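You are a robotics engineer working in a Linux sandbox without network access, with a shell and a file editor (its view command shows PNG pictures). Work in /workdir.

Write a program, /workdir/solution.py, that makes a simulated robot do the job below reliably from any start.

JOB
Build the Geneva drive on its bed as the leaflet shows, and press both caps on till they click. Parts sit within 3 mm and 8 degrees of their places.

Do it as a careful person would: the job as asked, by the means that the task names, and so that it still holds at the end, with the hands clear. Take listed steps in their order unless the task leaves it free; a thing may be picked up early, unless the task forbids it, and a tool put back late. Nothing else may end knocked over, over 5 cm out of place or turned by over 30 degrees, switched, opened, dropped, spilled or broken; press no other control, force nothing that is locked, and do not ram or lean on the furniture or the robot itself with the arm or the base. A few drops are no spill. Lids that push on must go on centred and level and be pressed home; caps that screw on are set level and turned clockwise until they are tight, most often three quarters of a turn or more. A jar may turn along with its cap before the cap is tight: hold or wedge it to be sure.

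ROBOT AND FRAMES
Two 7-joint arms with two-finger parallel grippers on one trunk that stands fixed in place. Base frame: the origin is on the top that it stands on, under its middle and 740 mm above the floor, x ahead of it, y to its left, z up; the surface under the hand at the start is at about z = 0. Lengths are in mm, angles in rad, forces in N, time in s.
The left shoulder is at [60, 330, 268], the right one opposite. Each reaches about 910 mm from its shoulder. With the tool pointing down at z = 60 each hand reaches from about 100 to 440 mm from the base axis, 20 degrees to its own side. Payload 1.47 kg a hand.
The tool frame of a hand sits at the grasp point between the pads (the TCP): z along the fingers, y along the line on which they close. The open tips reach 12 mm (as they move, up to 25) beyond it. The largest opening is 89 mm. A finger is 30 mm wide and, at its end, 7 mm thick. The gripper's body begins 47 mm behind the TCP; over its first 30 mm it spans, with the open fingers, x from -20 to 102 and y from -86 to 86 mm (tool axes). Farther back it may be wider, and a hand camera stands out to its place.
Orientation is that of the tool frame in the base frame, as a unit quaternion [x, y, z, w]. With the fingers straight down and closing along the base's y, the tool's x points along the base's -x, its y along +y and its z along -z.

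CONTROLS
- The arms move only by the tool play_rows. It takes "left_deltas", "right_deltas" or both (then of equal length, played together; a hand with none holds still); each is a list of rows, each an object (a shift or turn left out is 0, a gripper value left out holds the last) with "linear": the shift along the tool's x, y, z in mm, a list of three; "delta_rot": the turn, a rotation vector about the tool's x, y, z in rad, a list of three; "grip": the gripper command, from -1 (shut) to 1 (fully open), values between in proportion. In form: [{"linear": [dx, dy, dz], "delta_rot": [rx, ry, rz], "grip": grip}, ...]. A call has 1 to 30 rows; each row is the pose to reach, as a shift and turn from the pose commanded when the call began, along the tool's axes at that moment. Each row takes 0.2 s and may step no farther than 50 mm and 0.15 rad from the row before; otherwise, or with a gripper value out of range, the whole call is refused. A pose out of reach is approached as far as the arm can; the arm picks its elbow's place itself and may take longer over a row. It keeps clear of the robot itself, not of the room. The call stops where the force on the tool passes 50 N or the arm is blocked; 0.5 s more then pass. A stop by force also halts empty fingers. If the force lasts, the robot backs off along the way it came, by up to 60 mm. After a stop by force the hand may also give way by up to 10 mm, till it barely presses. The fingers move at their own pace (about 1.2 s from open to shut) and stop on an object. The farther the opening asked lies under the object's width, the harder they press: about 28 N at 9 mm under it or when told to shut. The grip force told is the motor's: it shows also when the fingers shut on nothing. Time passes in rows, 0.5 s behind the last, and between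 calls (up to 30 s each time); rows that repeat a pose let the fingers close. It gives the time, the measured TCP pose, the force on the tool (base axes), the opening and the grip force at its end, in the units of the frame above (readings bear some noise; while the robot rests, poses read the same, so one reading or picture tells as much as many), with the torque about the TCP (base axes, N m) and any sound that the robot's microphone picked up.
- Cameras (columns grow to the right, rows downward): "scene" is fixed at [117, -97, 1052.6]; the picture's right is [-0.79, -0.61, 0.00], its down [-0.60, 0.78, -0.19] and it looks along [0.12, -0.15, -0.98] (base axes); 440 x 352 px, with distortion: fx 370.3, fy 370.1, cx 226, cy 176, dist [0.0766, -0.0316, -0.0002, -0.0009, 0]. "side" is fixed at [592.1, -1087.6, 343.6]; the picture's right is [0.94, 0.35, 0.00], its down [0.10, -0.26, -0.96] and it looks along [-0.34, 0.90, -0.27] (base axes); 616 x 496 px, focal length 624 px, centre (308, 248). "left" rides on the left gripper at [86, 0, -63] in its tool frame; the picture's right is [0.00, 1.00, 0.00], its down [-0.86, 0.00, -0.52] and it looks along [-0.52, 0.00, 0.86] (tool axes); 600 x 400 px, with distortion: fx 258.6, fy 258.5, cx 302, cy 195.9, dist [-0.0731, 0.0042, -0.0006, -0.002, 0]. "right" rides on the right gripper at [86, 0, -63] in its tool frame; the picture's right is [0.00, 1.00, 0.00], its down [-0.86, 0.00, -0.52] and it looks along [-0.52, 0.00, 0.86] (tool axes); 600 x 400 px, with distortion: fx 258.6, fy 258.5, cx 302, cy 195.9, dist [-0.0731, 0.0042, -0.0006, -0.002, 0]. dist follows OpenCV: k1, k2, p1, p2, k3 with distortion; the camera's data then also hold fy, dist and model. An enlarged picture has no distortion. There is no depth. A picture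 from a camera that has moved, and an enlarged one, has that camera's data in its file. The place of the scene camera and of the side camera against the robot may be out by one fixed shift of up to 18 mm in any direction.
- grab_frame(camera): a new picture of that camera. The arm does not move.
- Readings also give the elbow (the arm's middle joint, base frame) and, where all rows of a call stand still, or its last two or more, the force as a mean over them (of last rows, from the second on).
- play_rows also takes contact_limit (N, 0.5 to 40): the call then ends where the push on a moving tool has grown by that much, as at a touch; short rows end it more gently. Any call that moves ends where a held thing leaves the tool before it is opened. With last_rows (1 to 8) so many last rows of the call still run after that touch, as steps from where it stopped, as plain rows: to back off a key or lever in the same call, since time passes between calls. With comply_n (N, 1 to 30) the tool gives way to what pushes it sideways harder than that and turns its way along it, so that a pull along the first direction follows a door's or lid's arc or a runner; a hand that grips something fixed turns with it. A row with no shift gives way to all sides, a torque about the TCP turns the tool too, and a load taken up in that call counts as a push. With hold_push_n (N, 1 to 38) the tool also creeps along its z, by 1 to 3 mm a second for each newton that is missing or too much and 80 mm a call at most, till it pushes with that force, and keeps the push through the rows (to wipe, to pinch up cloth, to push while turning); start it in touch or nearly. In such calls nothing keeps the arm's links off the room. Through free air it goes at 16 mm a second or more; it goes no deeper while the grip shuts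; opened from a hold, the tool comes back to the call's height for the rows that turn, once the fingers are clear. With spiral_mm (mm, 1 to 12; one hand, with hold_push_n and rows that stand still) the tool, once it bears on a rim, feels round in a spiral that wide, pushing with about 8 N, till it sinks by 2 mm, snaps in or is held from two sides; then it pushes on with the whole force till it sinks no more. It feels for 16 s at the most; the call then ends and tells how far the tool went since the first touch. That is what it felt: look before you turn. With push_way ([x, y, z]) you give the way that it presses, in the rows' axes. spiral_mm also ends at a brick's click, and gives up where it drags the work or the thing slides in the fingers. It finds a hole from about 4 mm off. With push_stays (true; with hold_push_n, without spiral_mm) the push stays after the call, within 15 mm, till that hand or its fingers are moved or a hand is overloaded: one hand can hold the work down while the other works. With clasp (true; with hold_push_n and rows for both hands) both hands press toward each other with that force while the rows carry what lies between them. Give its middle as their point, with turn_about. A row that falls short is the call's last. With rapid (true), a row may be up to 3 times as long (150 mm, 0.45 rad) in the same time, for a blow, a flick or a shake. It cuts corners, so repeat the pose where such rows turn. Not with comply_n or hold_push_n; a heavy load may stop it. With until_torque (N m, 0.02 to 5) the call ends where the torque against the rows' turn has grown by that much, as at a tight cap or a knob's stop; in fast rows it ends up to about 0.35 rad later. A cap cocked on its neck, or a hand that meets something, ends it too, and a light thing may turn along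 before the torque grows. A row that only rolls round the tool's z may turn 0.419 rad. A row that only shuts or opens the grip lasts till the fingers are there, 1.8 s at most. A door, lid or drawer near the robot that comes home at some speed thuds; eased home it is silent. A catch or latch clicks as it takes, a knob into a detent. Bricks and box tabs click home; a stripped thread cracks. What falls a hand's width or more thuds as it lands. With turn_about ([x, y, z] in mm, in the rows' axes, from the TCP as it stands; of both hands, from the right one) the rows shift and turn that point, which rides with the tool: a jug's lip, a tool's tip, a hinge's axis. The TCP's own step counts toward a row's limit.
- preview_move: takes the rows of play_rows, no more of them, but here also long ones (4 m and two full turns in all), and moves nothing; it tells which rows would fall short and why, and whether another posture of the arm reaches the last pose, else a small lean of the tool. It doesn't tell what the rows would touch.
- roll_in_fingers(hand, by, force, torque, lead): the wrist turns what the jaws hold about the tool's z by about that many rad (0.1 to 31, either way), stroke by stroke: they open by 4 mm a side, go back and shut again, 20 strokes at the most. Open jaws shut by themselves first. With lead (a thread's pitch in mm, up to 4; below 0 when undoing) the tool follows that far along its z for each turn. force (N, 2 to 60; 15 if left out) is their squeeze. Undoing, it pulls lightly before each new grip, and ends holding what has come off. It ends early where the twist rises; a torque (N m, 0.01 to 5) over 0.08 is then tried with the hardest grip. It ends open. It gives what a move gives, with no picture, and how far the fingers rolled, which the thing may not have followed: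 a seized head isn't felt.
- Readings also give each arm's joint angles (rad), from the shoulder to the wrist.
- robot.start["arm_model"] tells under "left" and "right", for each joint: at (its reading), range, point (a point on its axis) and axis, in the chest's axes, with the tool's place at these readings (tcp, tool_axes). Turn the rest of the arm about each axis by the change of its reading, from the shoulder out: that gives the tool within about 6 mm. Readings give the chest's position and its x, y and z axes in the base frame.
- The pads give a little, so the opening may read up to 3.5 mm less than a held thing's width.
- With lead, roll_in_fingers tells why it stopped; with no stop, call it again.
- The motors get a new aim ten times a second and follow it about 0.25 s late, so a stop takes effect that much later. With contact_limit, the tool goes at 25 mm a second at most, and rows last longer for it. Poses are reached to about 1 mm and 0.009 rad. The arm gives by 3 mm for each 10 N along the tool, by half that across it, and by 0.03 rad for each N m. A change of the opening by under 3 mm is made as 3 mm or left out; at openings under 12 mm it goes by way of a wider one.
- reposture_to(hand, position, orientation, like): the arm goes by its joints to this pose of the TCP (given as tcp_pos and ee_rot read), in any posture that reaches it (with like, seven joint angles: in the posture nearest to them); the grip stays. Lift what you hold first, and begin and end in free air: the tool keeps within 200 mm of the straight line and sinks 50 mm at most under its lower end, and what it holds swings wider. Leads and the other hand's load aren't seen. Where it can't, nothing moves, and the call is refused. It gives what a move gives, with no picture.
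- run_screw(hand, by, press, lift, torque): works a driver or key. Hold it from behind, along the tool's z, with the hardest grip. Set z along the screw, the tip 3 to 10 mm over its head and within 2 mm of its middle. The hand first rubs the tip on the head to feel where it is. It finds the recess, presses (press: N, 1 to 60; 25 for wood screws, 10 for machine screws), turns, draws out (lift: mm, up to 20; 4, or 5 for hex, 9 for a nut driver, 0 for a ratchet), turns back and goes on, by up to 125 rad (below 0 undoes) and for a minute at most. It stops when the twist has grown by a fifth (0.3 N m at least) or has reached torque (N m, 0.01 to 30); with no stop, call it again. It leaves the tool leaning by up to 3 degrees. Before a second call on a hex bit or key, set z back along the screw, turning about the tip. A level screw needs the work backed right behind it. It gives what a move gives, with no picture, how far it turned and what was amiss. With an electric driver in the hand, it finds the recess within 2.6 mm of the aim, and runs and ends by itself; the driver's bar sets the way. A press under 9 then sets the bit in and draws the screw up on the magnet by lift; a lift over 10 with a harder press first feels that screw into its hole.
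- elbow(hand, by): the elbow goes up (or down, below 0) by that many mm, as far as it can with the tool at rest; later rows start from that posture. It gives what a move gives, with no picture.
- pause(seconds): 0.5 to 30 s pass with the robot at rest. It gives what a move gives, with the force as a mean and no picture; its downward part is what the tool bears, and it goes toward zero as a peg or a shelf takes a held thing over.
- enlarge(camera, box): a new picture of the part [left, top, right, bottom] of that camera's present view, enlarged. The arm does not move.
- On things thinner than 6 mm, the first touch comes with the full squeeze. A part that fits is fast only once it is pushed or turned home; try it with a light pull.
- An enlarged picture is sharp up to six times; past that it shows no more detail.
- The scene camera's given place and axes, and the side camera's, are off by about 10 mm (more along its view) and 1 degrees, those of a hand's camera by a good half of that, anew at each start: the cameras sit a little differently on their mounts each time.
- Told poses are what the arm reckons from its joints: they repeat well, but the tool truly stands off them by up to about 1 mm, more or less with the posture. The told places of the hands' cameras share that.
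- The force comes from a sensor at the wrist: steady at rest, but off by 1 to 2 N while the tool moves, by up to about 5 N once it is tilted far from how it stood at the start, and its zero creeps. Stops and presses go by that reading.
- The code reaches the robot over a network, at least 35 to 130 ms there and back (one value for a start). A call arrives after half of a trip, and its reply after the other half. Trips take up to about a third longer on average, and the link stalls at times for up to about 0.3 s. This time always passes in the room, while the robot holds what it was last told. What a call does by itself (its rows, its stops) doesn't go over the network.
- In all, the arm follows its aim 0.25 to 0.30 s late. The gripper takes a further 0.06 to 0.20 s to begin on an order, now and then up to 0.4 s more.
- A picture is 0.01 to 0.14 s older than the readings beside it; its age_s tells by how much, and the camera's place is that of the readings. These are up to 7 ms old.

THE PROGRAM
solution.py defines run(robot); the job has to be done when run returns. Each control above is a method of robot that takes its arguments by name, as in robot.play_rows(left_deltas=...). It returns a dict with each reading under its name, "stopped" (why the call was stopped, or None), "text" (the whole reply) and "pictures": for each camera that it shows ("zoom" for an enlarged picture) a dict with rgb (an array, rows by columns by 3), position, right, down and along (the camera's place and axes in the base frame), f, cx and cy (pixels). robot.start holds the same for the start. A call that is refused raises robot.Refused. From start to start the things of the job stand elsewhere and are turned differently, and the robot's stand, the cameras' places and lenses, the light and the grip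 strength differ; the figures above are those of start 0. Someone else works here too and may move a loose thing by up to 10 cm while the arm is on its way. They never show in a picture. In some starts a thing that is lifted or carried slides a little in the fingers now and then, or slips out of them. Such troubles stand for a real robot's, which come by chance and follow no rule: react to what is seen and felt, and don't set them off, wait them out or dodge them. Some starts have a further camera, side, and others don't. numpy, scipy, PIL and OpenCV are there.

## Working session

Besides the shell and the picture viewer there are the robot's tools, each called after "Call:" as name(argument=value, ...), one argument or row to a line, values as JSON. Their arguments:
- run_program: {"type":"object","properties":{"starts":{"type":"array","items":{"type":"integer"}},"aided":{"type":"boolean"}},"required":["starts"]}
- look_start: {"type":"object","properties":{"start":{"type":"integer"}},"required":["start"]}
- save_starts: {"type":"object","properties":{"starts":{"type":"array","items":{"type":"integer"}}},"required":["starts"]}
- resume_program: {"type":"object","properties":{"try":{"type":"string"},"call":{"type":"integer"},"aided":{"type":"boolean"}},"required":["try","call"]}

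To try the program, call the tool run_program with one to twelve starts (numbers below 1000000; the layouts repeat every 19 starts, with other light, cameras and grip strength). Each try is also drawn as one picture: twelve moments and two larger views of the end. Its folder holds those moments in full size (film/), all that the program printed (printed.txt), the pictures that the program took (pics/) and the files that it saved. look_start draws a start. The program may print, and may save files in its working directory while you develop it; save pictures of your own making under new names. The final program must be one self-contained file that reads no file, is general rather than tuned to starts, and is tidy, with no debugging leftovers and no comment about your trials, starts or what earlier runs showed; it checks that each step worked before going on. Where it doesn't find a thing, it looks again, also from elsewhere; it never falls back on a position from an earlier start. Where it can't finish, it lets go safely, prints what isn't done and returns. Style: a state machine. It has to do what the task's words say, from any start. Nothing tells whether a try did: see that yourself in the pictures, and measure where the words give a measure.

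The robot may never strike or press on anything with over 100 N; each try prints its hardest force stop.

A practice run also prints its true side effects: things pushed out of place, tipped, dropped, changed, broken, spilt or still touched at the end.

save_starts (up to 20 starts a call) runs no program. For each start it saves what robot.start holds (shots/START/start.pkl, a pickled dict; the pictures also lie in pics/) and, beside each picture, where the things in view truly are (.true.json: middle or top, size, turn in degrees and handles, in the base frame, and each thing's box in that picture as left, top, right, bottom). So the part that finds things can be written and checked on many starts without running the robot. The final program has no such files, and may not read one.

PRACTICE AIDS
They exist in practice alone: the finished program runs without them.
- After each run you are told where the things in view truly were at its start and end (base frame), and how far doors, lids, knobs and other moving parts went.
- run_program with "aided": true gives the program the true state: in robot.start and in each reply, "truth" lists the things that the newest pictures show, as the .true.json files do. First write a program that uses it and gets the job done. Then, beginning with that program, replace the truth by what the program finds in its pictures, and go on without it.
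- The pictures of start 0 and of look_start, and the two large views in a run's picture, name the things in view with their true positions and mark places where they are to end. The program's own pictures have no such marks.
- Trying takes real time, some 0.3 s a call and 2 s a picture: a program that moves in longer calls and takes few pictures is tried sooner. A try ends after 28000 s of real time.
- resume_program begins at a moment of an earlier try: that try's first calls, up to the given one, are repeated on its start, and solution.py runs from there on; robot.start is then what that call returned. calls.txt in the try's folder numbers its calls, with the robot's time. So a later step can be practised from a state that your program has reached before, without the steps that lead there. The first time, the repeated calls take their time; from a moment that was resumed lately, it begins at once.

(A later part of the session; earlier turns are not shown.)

```bash
cd /workdir; cat src/26_find.py src/30_arm.py src/32_move.py src/24_camera.py
```

```text
class Chart:
    """A picture laid flat on the bench, telling where the bench's wood is covered by something else."""

    CELL, CORNER, SIZE = 2.0, np.array([-250.0, -850.0]), (700, 800)
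    GRAIN = np.array([0.14, 0.22, 0.38])    # how much the wood's own tint varies

    def __init__(self, view, blockers):
        self.view = view
        tone = cv2.GaussianBlur(np.log(view.rgb.astype(np.float32) + 6), (0, 0), 1.2)
        tint = np.dstack([tone[..., 0] - tone[..., 1], tone[..., 1] - tone[..., 2], tone.mean(2)])
        self.seen = (view.rgb.max(2) > 0).astype(np.uint8)
        for ball in blockers[(blockers[:, :3] - view.eye) @ view.pose[:3, 2] > blockers[:, 3]]:
            cv2.circle(self.seen, tuple(view.project(ball[:3]).astype(int).tolist()), int(ball[3] * view.scale(ball[:3])), 0, -1)
        warm = (tint[..., 0] > 0.2) & (tint[..., 1] > 0.2)
        wood = warm & (norm(tint[..., :2] - np.median(tint[warm, :2], axis=0), axis=2) < 0.15) if warm.any() else warm
        small = cv2.resize(np.dstack([tint, np.ones_like(wood)]) * wood[..., None], None, fx=0.125, fy=0.125, interpolation=cv2.INTER_AREA)
        small = cv2.GaussianBlur(small, (0, 0), 5) + 0.02 * small.mean((0, 1)) + 1e-9
        self.tint = tint - cv2.resize(small[..., :3] / small[..., 3:], tint.shape[1::-1])
        self.odd = np.clip(norm(self.tint / self.GRAIN, axis=2) - 0.7, 0, 1).astype(np.float32)
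        self.hues = {"any": self.odd, "black": self.odd * (self.tint[..., :2].sum(2) < -0.1),
                     "yellow": self.odd * (self.tint[..., 1] - self.tint[..., 0] > 0.2)}

    def likeness(self, tint):
        """Where the picture has a tint rather than that of the wood or the bed."""
        own, *grounds = (norm((self.tint - other) / self.GRAIN, axis=2) for other in (tint, WOOD, SHADE, GREEN))
        return np.float32(own < np.min(grounds, axis=0).clip(0, 3))

    def flatten(self, image, z):
        """The image over the chart's cells, at a height."""
        cells = np.array([(0, 0), (1, 0), (0, 1), (1, 1)], np.float32) * self.view.size.min() / 8 + self.view.size / 2
        places = (self.view.on_plane(cells, z)[:, :2] - self.CORNER) / self.CELL
        warp = cv2.getPerspectiveTransform(cells.astype(np.float32), places.astype(np.float32))
        image = cv2.GaussianBlur(image.astype(np.float32), (0, 0), 0.8)
        ahead = (np.dstack([self.cells(), np.full(self.SIZE[::-1], z)]) - self.view.eye) @ self.view.pose[:3, 2] > 0
        return cv2.warpPerspective(image, warp, self.SIZE) * ahead

    def cells(self):
        return np.dstack(np.meshgrid(*map(np.arange, self.SIZE))) * self.CELL + self.CORNER

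    def cover(self, shape, pose):
        """Takes what a thing covers out of the search."""
        if ((apply(pose, shape.corners) - self.view.eye) @ self.view.pose[:3, 2]).max() < 1:
            return
        outline = cv2.convexHull(self.view.project(apply(pose, shape.corners)).clip(-1e4, 1e4).astype(np.int32))
        cv2.fillConvexPoly(self.seen, outline, 0)
        cv2.polylines(self.seen, [outline], True, 0, 7)

    def spots(self, kind, marked, count):
        """Where the marked pixels make a patch of a part's size, as (strength, place), best first."""
        (inner, outer), z = kind.spot, kind.rest + 0.8 * kind.shape.middle[2]
        seen, odd = self.flatten(self.seen, z), self.flatten(marked * self.seen, z)
        reach = int(outer / self.CELL) + 5
        distance = np.hypot(*np.mgrid[-reach:reach + 1, -reach:reach + 1]) * self.CELL
        disc, ring = (distance <= inner) * 1.0, ((distance > outer + 2) & (distance <= outer + 10)) * 1.0
        stand = cv2.filter2D(odd, -1, disc / disc.sum()) - 1.5 * cv2.filter2D(odd + 0.3 * (1 - seen), -1, ring / ring.sum())
        for _ in range(count):
            _, best, _, at = cv2.minMaxLoc(stand)
            if best < 0.08:
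                return
            yield best, np.r_[np.array(at) * self.CELL + self.CORNER, z]
            cv2.circle(stand, at, reach, 0, -1)

    def sample(self, image, points, outside=0.0):
        pixels = self.view.project(points)
        u, v = np.moveaxis(np.clip(pixels, 0, self.view.size - 1).astype(int), -1, 0)
        return np.where(self.view.shows(pixels) & (self.seen[v, u] > 0), image[v, u], outside)

    def is_bare(self, shape, pose):
        """Whether the picture shows plain wood where a thing is thought to be."""
        return self.sample(self.odd, apply(pose, shape.cloud), outside=1.0).mean() < 0.25

    def leaflet(self):
        """The best fit of a board of paper that stands on the wood, as (score, pose of its lower edge)."""
        paper = cv2.GaussianBlur(np.where((self.tint[..., 0] < -0.15) & (self.tint[..., 2] > -0.1), 1.0, self.odd - 1), (0, 0), 3)
        face = apply(LEAFLET_LEAN, [(x, y, 0) for x in np.linspace(-198, 198, 7) for y in (12, 100, 200, 290)])
        beside = np.vstack([apply(LEAFLET_LEAN, [(x, y, 0) for x in (-226, 226) for y in (10, 50, 90, 130)]),
                            [(x, -16, 0) for x in np.linspace(-190, 190, 8)]])
        places, yaws = self.cells()[::10, ::10].reshape(-1, 2), np.arange(0, TAU, 0.1)
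        places = places[self.sample(paper, np.c_[places, np.zeros(len(places))], -1) > -0.9]
        for _ in range(2):
            scores = [self.sample(paper, apply(flat(yaw=yaw), face) + np.c_[places, 0 * places[:, 0]][:, None]).mean(1)
                      - self.sample(paper, apply(flat(yaw=yaw), beside) + np.c_[places, 0 * places[:, 0]][:, None]).mean(1)
                      for yaw in yaws]
            k, n = np.unravel_index(np.argmax(scores), np.shape(scores))
            best = scores[k][n], flat(*places[n], 0, yaws[k])
            places, yaws = places[n] + np.mgrid[-20:21:4, -20:21:4].reshape(2, -1).T, yaws[k] + np.arange(-0.1, 0.11, 0.02)
        return best

    def outline_match(self, kind, pose):
        """How well a part's outline agrees with what stands out from the wood, 1 at best."""
        mask = np.zeros(self.seen.shape, np.uint8)
        for prism in kind.shape.prisms:
            rings = [self.view.project(apply(pose, np.c_[prism.outline, np.full(len(prism.outline), z)])) for z in (prism.z0, prism.z1)]
            for polygon in rings + list(np.stack(rings + [np.roll(ring, 1, 0) for ring in rings[::-1]], 1)):
                cv2.fillPoly(mask, [np.round(polygon * 4).clip(-1e5, 1e5).astype(np.int32)], 1, shift=2)
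        away = cv2.distanceTransform(1 - mask, cv2.DIST_L2, 3) / self.view.scale(pose[:3, 3])
        inside, around, odd = mask > 0, (away > 2.5) & (away < 8), self.hues[kind.hue]
        return (odd * self.seen)[inside].sum() / max(inside.sum(), 1) - odd[around].sum() / max(around.sum(), 1)

    def candidates(self, kind):
        """Likely poses of a kind of part, as (score, pose), best first."""
        found = []
        for _, place in self.spots(kind, self.hues[kind.hue], 4 if kind.period else 10):
            poses = [flat(*place[:2], kind.rest, yaw) @ flat(*-kind.shape.middle[:2]) for yaw in kind.turns(0.07)]
            edges, pose = sweep(self.view, kind.shape, poses, min(3 + kind.spot[1] - kind.spot[0], 25))[0]
            found.append(((2 * edges + self.outline_match(kind, pose)) / 3, pose))
        return sorted(found, key=lambda item: -item[0])


# ------------------------------------------------------------------ the robot's body

WIDEST = 89.0
STOWED = np.array([-2.85, 0, 1.28, 1.2, 0, np.pi - 1.2, 0])    # hand out at the side, shoulder housing turned away
MAST = np.array([(0, 0, 25, 55), (0, 0, 70, 45), (45, 0, 100, 35), (0, 0, 100, 35), (-50, 0, 105, 35)]
                + [(-0.2 * (z - 100), 0, z, 25) for z in range(130, 900, 30)], float)


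def tip_reach(opening):
    """How far the fingertips stand beyond the tool's centre; they swing back as the jaws open."""
    return (55 ** 2 - (opening / 2 - 9) ** 2) ** 0.5 - 29.8


def blocks(boxes):
    return Shape(*(Prism(rectangle(x1 - x0, y1 - y0, (x0 + x1) / 2, (y0 + y1) / 2), z0, z1) for x0, x1, y0, y1, z0, z1 in boxes))


@cache
def fingers_shape(opening):
    """The two fingers with their links, in the tool's frame."""
    tip, half = tip_reach(opening), opening / 2
    links = ((15, half, half + 7, tip - 42, tip), (10, half + 5, half + 14, tip - 50, tip - 8),
             (14, half + 2, half + 24, tip - 60, tip - 35), (12, half, max(half + 42, 60), -70, tip - 52))
    return blocks((-width, width, *sorted((side * inner, side * outer)), z0, z1)
                  for side in (-1, 1) for width, inner, outer, z0, z1 in links)


@cache
def hand_shape(opening):
    """The whole gripper with its camera."""
    body = blocks([(-20, 20, -60, 60, -77, -47), (-38, 38, -62, 62, -175, -77), (-62, -30, -20, 20, -120, -70),
                   (68, 106, -16, 16, -100, -47), (30, 72, -8, 8, -125, -70)])
    return Shape(*body.prisms, *fingers_shape(opening).prisms)


def gap_to_boxes(shape, pose, balls):
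    """The least distance between a shape's bounding boxes and some balls (x, y, z, radius)."""
    balls = balls[norm(balls[:, :3] - apply(pose, shape.middle), axis=1) < shape.radius + balls[:, 3] + 30]
    points = (balls[:, None, :3] - pose[:3, 3]) @ pose[:3, :3]
    beyond = np.abs(points - shape.boxes[0]) - shape.boxes[1]
    distance = norm(np.maximum(beyond, 0), axis=2) + np.minimum(beyond.max(2), 0)
    return (distance - balls[:, 3:]).min(initial=30.0)


def gap_between(first, second):
    return (cdist(first[:, :3], second[:, :3]) - first[:, 3:] - second[:, 3]).min(initial=1e3)


class Linkage:
    """One arm's joints."""

    def __init__(self, model, chest):
        self.at = np.array(model["at"])
        self.low, self.high = np.array(model["range"]).T
        self.points, self.axes = np.array(model["point"]) + chest, unit(np.array(model["axis"]))
        self.tool = frame(np.array(model["tcp"]) + chest, Rotation.from_matrix(np.array(model["tool_axes"]).T).as_matrix())
        self.shoulder = self.points[0]
        self.sense = np.sign(self.forward(np.zeros(7))[2].sum(1))
        self.column = np.array([(*self.shoulder[:2], z, 63 if z < 30 else 55) for z in range(0, 280, 30)])

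    def forward(self, joints):
        pose, points, axes = np.eye(4), np.empty((7, 3)), np.empty((7, 3))
        for k, (point, axis) in enumerate(zip(self.points, self.axes)):
            points[k], axes[k] = pose[:3, :3] @ point + pose[:3, 3], pose[:3, :3] @ axis
            turn = spin(axis * (joints[k] - self.at[k]))
            pose = pose @ frame(point - turn @ point, turn)
        return pose @ self.tool, points, axes

    def solve(self, pose, joints, upright=False):
        """Joints near the given ones that reach the pose, with the elbow on top if upright; else None."""
        joints = np.array(joints, float)
        for _ in range(25):
            tool, points, axes = self.forward(joints)
            error = np.r_[(pose[:3, 3] - tool[:3, 3]) / 300, cv2.Rodrigues(pose[:3, :3] @ tool[:3, :3].T)[0][:, 0]]
            jacobian = np.r_[np.cross(axes, tool[:3, 3] - points).T / 300, axes.T]
            if upright:
                error, jacobian = np.r_[error, -joints[2]], np.r_[jacobian, np.eye(7)[2:3]]
            if np.abs(error).max() < 1e-3:
                return joints if ((joints > self.low + 0.06) & (joints < self.high - 0.06)).all() else None
            step = jacobian.T @ np.linalg.solve(jacobian @ jacobian.T + 1e-4 * np.eye(len(error)), error)
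            joints += step * min(1.0, 0.5 / np.abs(step).max())
        return None

    def polar(self, pose):
        """A tool pose as bearing and distance from the shoulder, height, yaw against the bearing, and lean."""
        east, north, _ = pose[:3, 3] - self.shoulder
        bearing = np.arctan2(north, east)
        yaw = np.arctan2(pose[0, 1], -pose[1, 1])
        return np.r_[bearing, np.hypot(east, north), pose[2, 3], wrap(yaw - bearing), rotvec(pointing_down(yaw).T @ pose[:3, :3])]

    def from_polar(self, polar):
        bearing, distance, z, yaw = polar[:4]
        position = self.shoulder + distance * np.array([np.cos(bearing), np.sin(bearing), 0])
        return frame((*position[:2], z), pointing_down(yaw + bearing) @ spin(polar[4:]))

    def posture(self, pose):
        """The joints for a pose with the elbow on top, or None."""
        east, north, _ = apply(pose, (0, 0, -270)) - self.shoulder
        bearing, distance = np.arctan2(north, east), min(np.hypot(east, north), 690)
        seed = np.array([bearing, (distance - 400) / 260, 0, 1.9 - (distance - 450) / 270, 0, 1.0, -self.polar(pose)[3]])
        return self.solve(pose, seed * self.sense, upright=True)

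    def balls(self, joints):
        """Balls that cover the links from the shoulder to the wrist."""
        tool, points, axes = self.forward(joints)
        shoulder, elbow, wrist = points[1], points[3], points[5]
        _, housing, upper, hinge, fore, across, _ = axes * self.sense[0]    # the arms are mirror images
        bow = -across
        runs = [(shoulder + 70 * housing, shoulder + 110 * upper + 70 * housing, 52),
                (shoulder + 130 * upper + 35 * housing, shoulder + 190 * upper, 52), (shoulder + 190 * upper, elbow, 52),
                (elbow - 55 * hinge, wrist - 260 * fore - 30 * hinge, 48), (wrist - 260 * fore, wrist - 170 * fore, 48),
                (wrist - 170 * fore + 40 * bow, wrist - 60 * fore + 85 * bow, 38), (wrist + 70 * bow, wrist, 46),
                (wrist, apply(tool, (0, 0, -265)), 46), (apply(tool, (0, 0, -275)), apply(tool, (0, 0, -165)), 44)]
        return np.vstack([np.c_[np.linspace(a, b, 4), np.full(4, radius)] for a, b, radius in runs])


def straight(start, end, step=45.0):
    """Poses along a straight line, each within a row's reach of the one before."""
    shift, turn = end[:3, 3] - start[:3, 3], rotvec(end @ inv(start))
    count = int(max(norm(shift) / step, norm(turn) / 0.14)) + 1
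    return [nudged(start, np.r_[shift, turn] * k / count, start[:3, 3]) for k in range(1, count + 1)]


class Arm:
    """One arm with its gripper and camera."""

    def __init__(self, robot, side):
        self.robot, self.side = robot, side
        self.linkage = Linkage(robot.start["arm_model"][side], np.array(robot.start["chest position"]))
        self.camera = Camera(robot, side)
        self.mount = inv(self.tool_pose(robot.start)) @ self.camera.whole.pose
        self.calibrated = self.stowed = self.clicked = False
        self.barred = []    # poses that the robot has refused to take
        self.rest = self.linkage.forward(STOWED)[0]
        self.read(robot.start)

    def tool_pose(self, reply):
        return frame(reply[self.side + "_tcp_pos"], Rotation.from_quat(reply[self.side + "_ee_rot"]).as_matrix())

    def read(self, reply):
        self.pose, self.reply = self.tool_pose(reply), reply
        self.joints = np.array(reply[self.side + "_joint angles"])
        self.opening = reply[self.side + "_opening"]
        self.clicked |= "snap" in str(reply.get("heard"))
        self.camera.whole.pose = self.pose @ self.mount @ self.camera.fix

    def balls(self, joints):
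        return np.vstack([self.linkage.column, self.linkage.balls(joints)])

    def polar(self):
        """Where the tool is, with its yaw counted the way the wrist is wound."""
        polar = self.linkage.polar(self.pose)
        wound = -self.linkage.sense[6] * self.joints[6]
        polar[3] = wound + wrap(polar[3] - wound)
        return polar

    def swing(self, *stations):
        """Poses from here through the polar stations."""
        poses, stations = [], [self.polar(), *stations]
        for a, b in zip(stations, stations[1:]):
            way = b - a
            length = norm([way[0] * max(a[1], b[1]), way[1], way[2]])
            count = int(max(length / 45, norm([way[0] + way[3], norm(way[4:])]) / 0.135, abs(way[3]) / 0.2)) + 1
            poses += [self.linkage.from_polar(a + way * k / count) for k in range(1, count + 1)]
        return poses

    def rows(self, poses, **grip):
        rows, turn = [], np.zeros(3)
        for step in inv(self.pose) @ poses:
            short = rotvec(step)
            turn = min(short, short - TAU * unit(short), key=lambda other: norm(other - turn))
            rows.append({"linear": step[:3, 3].tolist(), "delta_rot": turn.tolist(), **grip})
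        return {self.side + "_deltas": rows}

    def can(self, poses):
        """Asks the robot whether it would get through the poses."""
        sample = poses[::-(len(poses) // 30 + 1)][::-1]
        return "fall short" not in self.robot.preview_move(**self.rows(sample))["text"]

    def play(self, poses, opening=None, **options):
        """Runs through the poses; tells whether it got to the last without being stopped."""
        grip = {} if opening is None else {"grip": float(np.clip(2 * opening / WIDEST - 1, -1, 1))}
        for k in range(0, len(poses), 20):
            batch = poses[k:k + 20]
            way = norm(batch[-1][:3, 3] - self.pose[:3, 3])
            self.read(self.robot.play_rows(**self.rows(batch, **grip), **options))
            miss = inv(self.pose) @ batch[-1]
            if self.reply["stopped"] or norm(miss[:3, 3]) > 4 + 0.02 * way or norm(rotvec(miss)) > 0.05:
                return False
        return True

    def move(self, pose, step=45.0, **options):
        return self.play(straight(self.pose, pose, step), **options)

    def lift(self, by, **options):
        return self.move(shifted(self.pose, (0, 0, by)), **options)

    def grip(self, opening):
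        self.play([self.pose] * 2, opening)

    def wait(self, seconds):
        self.read(self.robot.pause(seconds=seconds))

    def holds(self, width):
        return -4.5 < self.opening - width < 2.5

    def repose(self, pose, joints):
        self.read(self.robot.reposture_to(hand=self.side, position=pose[:3, 3].tolist(), like=list(map(float, joints)),
                                          orientation=Rotation.from_matrix(pose[:3, :3]).as_quat().tolist()))

    @property
    def twisted(self):
        """Whether the wrist has turned over, which costs much of the arm's reach."""
        return abs(self.joints[4]) > TAU / 4

    def raise_elbow(self):
        """Puts the elbow back on top if it has sunk to one side."""
        upright = self.linkage.posture(self.pose)
        if upright is None or self.linkage.forward(upright)[1][3, 2] > self.linkage.forward(self.joints)[1][3, 2] + 15:
            self.read(self.robot.elbow(hand=self.side, by=200))


def told_place(picture):
    axes = np.array([picture["right"], picture["down"], picture["along"]]).T
    return frame(picture["position"], Rotation.from_matrix(axes).as_matrix())


class Camera:
    """Takes pictures; fix is how far it truly stands off its told place."""

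    def __init__(self, robot, name):
        self.robot, self.name, self.fix = robot, name, np.eye(4)
        picture = robot.start["pictures"][name]
        self.whole = View(picture["rgb"], told_place(picture), picture["f"], (picture["cx"], picture["cy"]))

    def enlarge(self, centre, zoom):
        half = (self.whole.size - 1) / zoom / 2
        centre = np.clip(centre, half + 0.2, self.whole.size - half - 0.2)
        picture = self.robot.enlarge(camera=self.name, box=np.r_[centre - half, centre + half].tolist())["pictures"]["zoom"]
        return View(picture["rgb"], told_place(picture) @ self.fix, picture["f"], (picture["cx"], picture["cy"]))

    def close_up(self, points):
        """A picture just wide enough to show the points."""
        pixels = self.whole.project(points)
        low, high = np.clip([pixels.min(0), pixels.max(0)], 0, self.whole.size)
        return self.enlarge((low + high) / 2, np.clip((self.whole.size / (high - low + 6)).min(), 1, 3.5))

    def panorama(self, tiles=3):
        """All that the camera sees, pieced together from enlarged pictures."""
        f, centre, size = self.whole.f * tiles, self.whole.centre * tiles, self.whole.size * tiles
        rgb = np.full((size[1], size[0], 3), np.nan, np.float32)
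        for place in np.ndindex(tiles, tiles):
            tile = self.enlarge((np.array(place) + 0.5) * self.whole.size / tiles, 0.94 * tiles)
            warp = np.c_[np.eye(2) * f / tile.f, centre - tile.centre * f / tile.f]
            piece = cv2.warpAffine(tile.rgb + np.float32(1), warp, rgb.shape[1::-1], borderValue=(np.nan,) * 3)
            shared = np.isfinite(piece + rgb).all(2)
            gain = np.median(rgb[shared] / piece[shared]) if shared.any() else 1
            rgb = np.where(np.isfinite(rgb), rgb, piece * gain)
        return View(np.nan_to_num(rgb), tile.pose, f, centre)
```

```bash
cd /workdir; cat src/10_shapes.py src/20_vision.py src/22_fit.py; cat dev/upt.py dev/pl.py dev/e.sh dev/l.sh; nproc; ls dev
```

```text
# ------------------------------------------------------------------ poses


def frame(position, rotation=np.eye(3)):
    pose = np.eye(4)
    pose[:3, :3], pose[:3, 3] = rotation, position
    return pose


def spin(vector):
    return cv2.Rodrigues(np.asarray(vector, float))[0]


def rotvec(rotation):
    return Rotation.from_matrix(rotation[:3, :3]).as_rotvec()


def flat(x=0.0, y=0.0, z=0.0, yaw=0.0):
    return frame((x, y, z), spin((0, 0, yaw)))


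def apply(pose, points):
    return np.asarray(points, float) @ pose[:3, :3].T + pose[:3, 3]


def shifted(pose, by):
    return frame(pose[:3, 3] + by, pose[:3, :3])


def turned(pose, yaw):
    return frame(pose[:3, 3], spin((0, 0, yaw)) @ pose[:3, :3])


def yaw_of(pose):
    return np.arctan2(pose[1, 0], pose[0, 0])


def wrap(angle, period=TAU):
    return (angle + period / 2) % period - period / 2


def unit(vectors):
    return vectors / np.maximum(norm(vectors, axis=-1, keepdims=True), 1e-9)


def pointing_down(yaw, tilt=0.0):
    """Tool axes with the camera's side toward yaw; tilt swings the fingers toward that side."""
    return spin((0, 0, yaw)) @ np.diag([1.0, -1.0, -1.0]) @ spin((0, tilt, 0))


# ------------------------------------------------------------------ shapes

MIRROR = np.array([1, 1, -1])


def arc(x, y, radius, start, end, step=0.13):
    angles = np.linspace(start, end, int(abs(end - start) / step) + 2)
    return np.c_[x + radius * np.cos(angles), y + radius * np.sin(angles)]


def circle(radius, x=0.0, y=0.0):
    return arc(x, y, radius, 0, TAU, min(0.2, 0.5 / radius ** 0.5))[:-1]


def hexagon(flats):
    angles = np.arange(6) * TAU / 6 + TAU / 12
    return flats / 3 ** 0.5 * np.c_[np.cos(angles), np.sin(angles)]


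def rectangle(length, width, x=0.0, y=0.0, corner=0.0):
    signs = np.array([(1, 1), (-1, 1), (-1, -1), (1, -1)])
    centres = signs * (length / 2 - corner, width / 2 - corner) + (x, y)
    if not corner:
        return centres
    return np.vstack([arc(*c, corner, k * TAU / 4, (k + 1) * TAU / 4, 0.3) for k, c in enumerate(centres)])


def offset(polygon, distance):
    """A counter-clockwise polygon grown by distance."""
    along = unit(np.roll(polygon, -1, 0) - polygon)
    after = np.c_[along[:, 1], -along[:, 0]]
    before = np.roll(after, 1, 0)
    return polygon + distance * (after + before) / (1 + (after * before).sum(1, keepdims=True))


class Prism:
    """An outline drawn up from z0 to z1, with a bevel and perhaps a bevelled hole; under holds these for its foot."""

    def __init__(self, outline, z0, z1, bevel=0.0, hole=None, hole_bevel=0.0, under=None):
        self.outline, self.z0, self.z1 = np.asarray(outline, float), z0, z1
        self.over = bevel, hole, hole_bevel
        self.under = under or self.over
        self.walls = [(self.outline, bevel, z0 + (under[0] if under else 0))]
        if hole is not None:
            self.walls.append((hole[::-1], hole_bevel, min(z0, 0) + hole_bevel))
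        self.low = np.r_[self.outline.min(0) - 1, z0]
        self.high = np.r_[self.outline.max(0) + 1, z1]
        self.cell = max(0.1, (self.high - self.low)[:2].max() / 600)

    @cached_property
    def mirrored(self):
        return Prism(self.outline, -self.z1, -self.z0, *self.under, under=self.over)

    @cached_property
    def ceiling(self):
        """A map of the height of the top."""
        solid = np.zeros(np.ceil((self.high - self.low)[1::-1] / self.cell).astype(int) + 1, np.uint8)
        heights = np.full(solid.shape, self.z1, np.float32)
        for k, (wall, size, _) in enumerate(self.walls):
            solid[:] = k
            cv2.fillPoly(solid, [np.round((wall - self.low[:2]) / self.cell * 16).astype(np.int32)], 1 - k, shift=4)
            depth = (cv2.distanceTransform(solid, cv2.DIST_L2, 5) - 1.5) * self.cell
            heights = np.minimum(heights, np.where(depth > 0.1, self.z1 - size + depth, -np.inf))
        return heights

    def contains(self, points):
        cells = np.round((points[..., :2] - self.low[:2]) / self.cell).astype(int)
        columns = np.clip(cells[..., 0], 0, self.ceiling.shape[1] - 1)
        rows = np.clip(cells[..., 1], 0, self.ceiling.shape[0] - 1)
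        return (points[..., 2] > self.z0) & (points[..., 2] < self.ceiling[rows, columns] - 0.15)

    def top_points(self, gap):
        grid = np.mgrid[self.low[0] + gap / 2:self.high[0]:gap, self.low[1] + gap / 2:self.high[1]:gap].reshape(2, -1).T
        points = np.c_[grid, np.full(len(grid), self.z1)]
        return points[self.contains(points - (0, 0, 0.2))]

    def hides(self, points, eye):
        if eye[2] < self.z0:
            return self.mirrored.hides(points * MIRROR, eye * MIRROR)
        rays = eye - points
        rays[np.abs(rays) < 1e-9] = 1e-9
        first, second = (self.low - points) / rays, (self.high - points) / rays
        enter = np.maximum(np.minimum(first, second).max(1), 0)
        leave = np.minimum(np.maximum(first, second).min(1), 1)
        hit = enter < leave
        steps = enter[hit, None] + (leave - enter)[hit, None] * np.linspace(0.02, 0.98, 16)
        hit[hit] = self.contains(points[hit, None] + steps[..., None] * rays[hit, None]).any(1)
        return hit

    def edges(self, eye):
        """End points of the creases and outlines that face the eye."""
        if eye[2] < self.z0:
            return self.mirrored.edges(eye * MIRROR) * MIRROR
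        found = []
        for wall, bevel, foot in self.walls:
            along = unit(np.roll(wall, -1, 0) - wall)
            ahead = ((eye[:2] - wall) * np.c_[along[:, 1], -along[:, 0]]).sum(1)
            side, top = ahead > 0, np.full(len(wall), eye[2] > self.z1)
            slope = ahead + eye[2] - self.z1 + bevel > 0
            rings = [(wall, foot, side), (wall, self.z1 - bevel, side | (slope if bevel else top))]
            if bevel:
                rings.append((offset(wall, -bevel), self.z1, slope | top))
            for ring, z, seen in rings:
                points = np.c_[ring, np.full(len(ring), z)]
                found.append(np.stack([points, np.roll(points, -1, 0)], 1)[seen])
            sharp = (along * np.roll(along, 1, 0)).sum(1) < 0.85
            corners = wall[(side != np.roll(side, 1)) | (side & sharp)]
            found.append(np.stack([np.c_[corners, np.full(len(corners), z)] for z in (foot, self.z1 - bevel)], 1))
        return np.concatenate(found)


class Shape:
    """A rigid thing made of prisms; its frame lies at its foot, on the axis of its bore or stem."""

    def __init__(self, *prisms):
        self.prisms = prisms
        self.corners = np.vstack([np.c_[p.outline, np.full(len(p.outline), z)] for p in prisms for z in (p.z0, p.z1)])
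        self.middle = (self.corners.min(0) + self.corners.max(0)) / 2
        self.radius = norm(self.corners - self.middle, axis=1).max()
        low, high = np.array([(p.low + (1, 1, 0), p.high - (1, 1, 0)) for p in prisms]).transpose(1, 0, 2)
        self.boxes = (low + high) / 2, (high - low) / 2

    @cached_property
    def cloud(self):
        """Points all over the surface, for keeping clear of it."""
        gap = max(3.0, self.radius / 16)
        points = []
        for prism in self.prisms:
            rim = np.vstack([np.linspace(a, b, int(norm(b - a) / gap) + 2)[:-1]
                             for a, b in zip(prism.outline, np.roll(prism.outline, -1, 0))])
            levels = np.linspace(prism.z0, prism.z1, int((prism.z1 - prism.z0) / 10) + 2)
            points += [np.c_[rim, np.full(len(rim), z)] for z in levels] + [prism.top_points(1.5 * gap)]
        return np.vstack(points)

    def lowest(self, pose):
        return apply(pose, self.corners)[:, 2].min()

    def standing(self, rotation):
        """Its pose when it is turned so and touches the bench, with its middle over the origin."""
        x, y, _ = rotation @ self.middle
        return frame((-x, -y, -(self.corners @ rotation[2]).min()), rotation)

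    def hides(self, points, eye):
        return np.any([p.hides(points, eye) for p in self.prisms], axis=0)

    def edge_points(self, eye, spacing):
        """Evenly spaced points on the edges seen from the eye, with the edges' directions."""
        ends = np.concatenate([p.edges(eye) for p in self.prisms])
        spans = ends[:, 1] - ends[:, 0]
        lengths = norm(spans, axis=1)
        run = np.cumsum(lengths)
        at = np.arange(spacing / 2, run[-1], spacing)
        index = np.searchsorted(run, at)
        points = ends[index, 1] - spans[index] * ((run[index] - at) / lengths[index])[:, None]
        seen = ~self.hides(points, eye)
        return points[seen], unit(spans[index])[seen]


# ------------------------------------------------------------------ pictures


class View:
    """A picture without distortion and the camera that took it."""

    def __init__(self, rgb, pose, f, centre):
        self.rgb, self.pose, self.f, self.centre = rgb, pose, f, np.asarray(centre, float)
        self.size = np.array(rgb.shape[1::-1])
        self.tone = cv2.GaussianBlur(np.log(rgb.astype(np.float32) + 20), (0, 0), 1.0)
        self.light = cv2.GaussianBlur((rgb.astype(np.float32) / 255 + 0.08) ** 2, (0, 0), 1.0)

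    def reduced(self, by):
        rgb = cv2.resize(self.rgb, None, fx=1 / by, fy=1 / by, interpolation=cv2.INTER_AREA)
        return View(rgb, self.pose, self.f / by, (self.centre + 0.5) / by - 0.5)

    @property
    def eye(self):
        return self.pose[:3, 3]

    def project(self, points):
        local = (points - self.eye) @ self.pose[:3, :3]
        return self.centre + self.f * local[..., :2] / np.maximum(local[..., 2:], 1.0)

    def scale(self, point):
        """Pixels to the millimetre at a point."""
        return self.f / max((point - self.eye) @ self.pose[:3, 2], 1.0)

    def on_plane(self, pixels, z):
        rays = np.c_[(np.atleast_2d(pixels) - self.centre) / self.f, np.ones(len(np.atleast_2d(pixels)))] @ self.pose[:3, :3].T
        return self.eye + rays * (self.eye[2] - z) / np.maximum(-rays[:, 2:], 1e-3)

    def shows(self, pixels, margin=2):
        return ((pixels >= margin) & (pixels < self.size - 1 - margin)).all(-1)

    def edges(self, shape, pose, spacing, others=()):
        """World points, pixels and unit image normals on the visible edges of a shape."""
        points, along = shape.edge_points(apply(inv(pose), self.eye), spacing / self.scale(apply(pose, shape.middle)))
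        points, along = apply(pose, points), along @ pose[:3, :3].T
        pixels = self.project(points)
        tangent = self.project(points + 0.1 * along) - pixels
        seen = self.shows(pixels) & (norm(tangent, axis=1) > 0.02 * self.scale(pose[:3, 3]))
        for other, at in others:
            back = inv(at)
            seen[seen] = ~other.hides(apply(back, points[seen]), apply(back, self.eye))
        return points[seen], pixels[seen], unit(tangent[seen])[:, ::-1] * (1, -1)

    def peaks(self, pixels, normals, reach):
        """Offsets along the normals at which edges lie, and how clear each is."""
        steps = np.arange(-2 * reach - 1, 2 * reach + 2) / 2
        light = 0
        for aside in (-1.5, 0, 1.5):
            at = (pixels + aside * normals[:, ::-1] * (1, -1))[:, None] + steps[:, None] * normals[:, None]
            light = light + cv2.remap(self.light, at.astype(np.float32), None, cv2.INTER_LINEAR, borderMode=cv2.BORDER_REPLICATE)
        rise = light[:, 2:] - light[:, :-2]
        slope, contrast = norm(rise, axis=2), norm(rise / light[:, 1:-1], axis=2)[:, 1:-1]
        left, middle, right = slope[:, :-2], slope[:, 1:-1], slope[:, 2:]
        peak = (middle > left) & (middle >= right)
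        fine = np.where(peak, 0.25 * (left - right) / np.minimum(left + right - 2 * middle, -1e-6), 0)
        return steps[2:-2] + fine, peak * contrast ** 2 / (contrast ** 2 + 0.1 ** 2)


def nudged(pose, step, pivot):
    """The pose shifted by step[:3] and turned by step[3:] about the pivot."""
    turn = spin(step[3:])
    return frame(turn @ (pose[:3, 3] - pivot) + pivot + step[:3], turn @ pose[:3, :3])


def pixel_jacobian(view, points, normals, pivot):
    """How far each edge point moves along its normal as its body shifts and turns about the pivot."""
    local = (points - view.eye) @ view.pose[:3, :3]
    push = np.c_[normals, -(normals * local[:, :2]).sum(1) / local[:, 2]] * view.f / local[:, 2:]
    push = push @ view.pose[:3, :3].T
    return np.c_[push, np.cross(points - pivot, push)]


def settle(jacobian, offsets, clarity, stiffness, drift, widths):
    """The step that lays most edge points on edges, found with an ever narrower tolerance."""
    step = np.zeros(jacobian.shape[1])
    for width in widths:
        pull = clarity * np.exp(-0.5 * ((offsets - (jacobian @ step)[:, None]) / width) ** 2)
        total = pull.sum(1) + 1e-9
        weight = total / (total + 0.3) / width ** 2
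        step = np.linalg.solve(jacobian.T * weight @ jacobian + stiffness,
                               jacobian.T @ (weight * (pull * offsets).sum(1) / total) - stiffness @ drift)
    return step


def support(view, shape, pose, others=()):
    """The share of the shape's edges that the picture backs; less if few of them are in view."""
    _, pixels, normals = view.edges(shape, pose, 4, others)
    if len(pixels) < 8:
        return 0.0
    offsets, clarity = view.peaks(pixels, normals, 4)
    near = np.abs(offsets) < max(1.2, 0.35 * view.scale(pose[:3, 3]))
    return float((clarity * near).max(1).sum() / max(len(pixels), 30))


def refine(view, shape, pose, slack, others=()):
    """Fits the pose to the edges in the view; slack is how far each of its six figures may be off."""
    stiffness = np.diag(1 / np.asarray(slack, float) ** 2)
    first = pose
    for widths in (np.geomspace(4, 1, 8), np.geomspace(1.5, 0.7, 6), np.full(4, 0.7)):
        pivot = apply(pose, shape.middle)
        points, pixels, normals = view.edges(shape, pose, 4, others)
        if not len(points):
            break
        drift = np.r_[pivot - apply(first, shape.middle), rotvec(pose @ inv(first))]
        step = settle(pixel_jacobian(view, points, normals, pivot), *view.peaks(pixels, normals, 8), stiffness, drift, widths)
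        pose = nudged(pose, step, pivot)
    return pose


def sweep(view, shape, poses, reach, others=(), size=40):
    """Slides each pose by up to reach mm across the picture; gives (score, pose) of its best place."""
    centre = apply(poses[0], shape.middle)
    scale = view.scale(centre)
    shrink = min(1.0, size / (shape.radius * scale))
    slide = int(reach * scale * shrink) + 1
    half = slide + int(2.2 * shape.radius * scale * shrink) + 2
    origin = view.project(centre) - half / shrink
    tone = cv2.GaussianBlur(view.tone, (0, 0), 0.5 / shrink) if shrink < 0.7 else view.tone
    patch = cv2.warpAffine(tone, np.c_[np.eye(2) * shrink, -origin * shrink], (2 * half + 1,) * 2, borderMode=cv2.BORDER_REPLICATE)
    dx, dy = cv2.Sobel(patch, -1, 1, 0, scale=0.125), cv2.Sobel(patch, -1, 0, 1, scale=0.125)
    xx, xy, yy = (dx * dx).sum(2), (dx * dy).sum(2), (dy * dy).sum(2)
    maps = []
    for angle in np.arange(12) * np.pi / 12:
        c, s = np.cos(angle), np.sin(angle)
        across = c * c * xx + 2 * c * s * xy + s * s * yy
        maps.append(((across / (xx + yy + 1e-9)) ** 4 * across / (across + 0.04 ** 2)).astype(np.float32))
    found = []
    for pose in poses:
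        _, pixels, normals = view.edges(shape, pose, 2.5 / shrink, others)
        cells = np.round((pixels - origin) * shrink).astype(int) - slide
        bins = np.round(np.arctan2(normals[:, 1], normals[:, 0]) / (np.pi / 12)).astype(int) % 12
        inside = ((cells >= 0) & (cells <= 2 * (half - slide))).all(1)
        total = np.zeros((2 * slide + 1,) * 2, np.float32)
        for (u, v), k in zip(cells[inside], bins[inside]):
            total += maps[k][v:v + 2 * slide + 1, u:u + 2 * slide + 1]
        _, best, _, at = cv2.minMaxLoc(total)
        middle = apply(pose, shape.middle)
        moved = view.on_plane(view.project(middle) + (np.array(at) - slide) / shrink, middle[2])[0]
        found.append((best / max(inside.sum(), 20), shifted(pose, moved - middle)))
    return sorted(found, key=lambda item: -item[0])
from pl import *
for s in map(int,sys.argv[1:]):
  for k,down in [(3,RIM),(8,RIM),(8,TOP),(0,RIM),(1,RIM)]+[(7,d) for d in POINTER_KIND.sides]+[(7,FOOT)]+[(5,d) for d in HANDLE_KIND.sides]:
    o=[]
    for yaw in (0,1.5,3,4.5):
        B,arms=setup(s); p=B.parts[k]
        for q in B.parts[:k]: q.put(q.home,q.base); q.fitted=True
        at=p.middle[:2] if k!=7 else B.parts[4].last_place if 0 else np.array(setup(s)[0].parts[4].middle[:2])
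        p.put(flat(*at,0,yaw)@p.shape.standing(leaning(down))); t0=time.time()
        pl=Planner(B,p,[B.main_arm,B.other(B.main_arm)]).plan()
        d=lambda c:np.degrees(np.arccos(np.clip(c,-1,1)))
        o.append('NONE' if pl is None else f"{pl.arm.side[0]}{'F' if pl.final else ''} {d(-(p.pose@pl.grasp)[2,2]):.0f}>{d(-(pl.goal@pl.grasp)[2,2]):.0f} p{d(pl.goal[2,2]):.0f} z{p.shape.lowest(pl.goal):.1f}"); o[-1]+=f' {time.time()-t0:.0f}s'
    print(s,p.kind.name,down,' | '.join(o),flush=True)
from util import *
from tab import truth
import sys
class FR:
    def __init__(s,st): s.start=st
NM={'bed':'drive bed','star wheel':'star wheel','crank wheel':'crank wheel','dial':'index dial','handle':'crank handle','pointer':'dial pointer','tall collar':'tall collar','short collar':'short collar','cap':'post cap','roller':'pin roller'}
def mypose(t,kind):
    p=flat(0,0,0,np.radians(t['yaw'])+np.pi*(kind in(CRANK_KIND,HANDLE_KIND))); p[:3,3]=np.array(t['centre'])-p[:3,:3]@kind.shape.middle; p[2,3]=kind.rest; return p
def setup(s):
    r=FR(pickle.load(open(f'shots/{s}/start.pkl','rb'))); arms=[Arm(r,h) for h in('right','left')]; B=Bench(arms); T=truth(s)
    for th in [B.bed]+B.parts:
        t=[t for t in T if t['name']==NM[th.kind.name]][0]; T.remove(t); th.put(mypose(t,th.kind))
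    B.block.put(shifted(B.parts[7].pose,(0,0,-8)))
    t=min([t for t in T if t['name']=='leaflet'],key=lambda t:norm(t['centre'])); B.leaflet.put(flat(*t['centre'][:2],0,np.radians(t['yaw']))@flat(0,-96),doubt=4)
    return B,arms
if __name__=='__main__':
  for s in map(int,sys.argv[1:]):
    B,arms=setup(s); o=[]; t0=time.time()
    for p in B.parts:
        order=[B.main_arm,B.other(B.main_arm)]
        pl=Planner(B,p,order).plan()
        if pl and not pl.final: o.append('STAGE')
        if pl is None: o.append(p.kind.name[:5]+':NONE')
        else:
            a=pl.arm; tilt=np.degrees(a.linkage.polar(p.pose@pl.grasp)[5])
            h1=B.way_up(p,pl.grasp)[-1]; h2=shifted(pl.goal@pl.grasp,(0,0,B.cruise-pl.goal[2,3]))
            a.pose=a.rest; a.joints=STOWED; r1=next(B.room(a).routes(h1,89),None)
            a.pose=h1; a.joints=a.linkage.posture(h1); p.put(h1@inv(pl.grasp),a); r2=next(B.room(a).routes(h2,pl.grip.width,p),None)
            o.append(f"{p.kind.name[:5]}:{a.side[0]}{tilt:.0f}/{pl.opening-pl.grip.width:.0f}"+('k' if pl.grip.x else '')+('' if r1 else '!1')+('!2' if not r2 else f'^{max(q[2,3] for q in r2):.0f}' if max(q[2,3] for q in r2)>max(h1[2,3],h2[2,3])+1 else ''))
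        p.put(p.home,p.base); p.fitted=True
    print(s,' '.join(x for x in o if ':r0/1' not in x or '!' in x or '^' in x),f'{time.time()-t0:.0f}s',flush=True)
#!/bin/sh
# dev/e.sh RUN [n] : events of recovery
grep "POSE\|PLAN\|DROP\|!!" /workdir/runs/$1*/log.txt | sed -e 's/  */ /g' -e 's/\[ /[/g' -e 's/\.0,/,/g' -e 's/; the commanded.*//' -e 's/stopped in row//' -e 's/Trouble //' | grep -v "for a test" | cut -c1-150 | head -${2:-20}
#!/bin/sh
# dev/l.sh RUN FROM TO : compact log between clock times
awk -v a=$2 -v b=$3 '$1>=a && $1<=b' /workdir/runs/$1*/log.txt | sed -e 's/  */ /g' -e 's/\[ /[/g' -e "s/'//g" -e 's/contact_limit/lim/' -e 's/stopped in row/stop/' -e 's/(\(left\|right\) hand)//' -e 's/ [0-9.]*s$//' -e 's/ T \[[^]]*\]//' | cut -c1-${4:-200}
2
bedt.py
bias.py
cal.py
capt.py
crop.py
det.py
det2.py
det3.py
det4.py
dims.py
e.sh
ed.py
fits.py
fp.py
g1.py
g2.py
g3.py
g4.py
g5.py
gen.py
inh.py
inh2.py
kin0.py
l.sh
lay.py
lf.py
m.py
p_self.py
p_survey.py
partt.py
pl.py
pl2.py
pl3.py
refit.py
reg.py
s.py
self.pkl
self1.py
self2.py
sv.py
t2.py
tab.py
tint.py
upt.py
util.py
wrap.py
x_head.py
yawt.py
```

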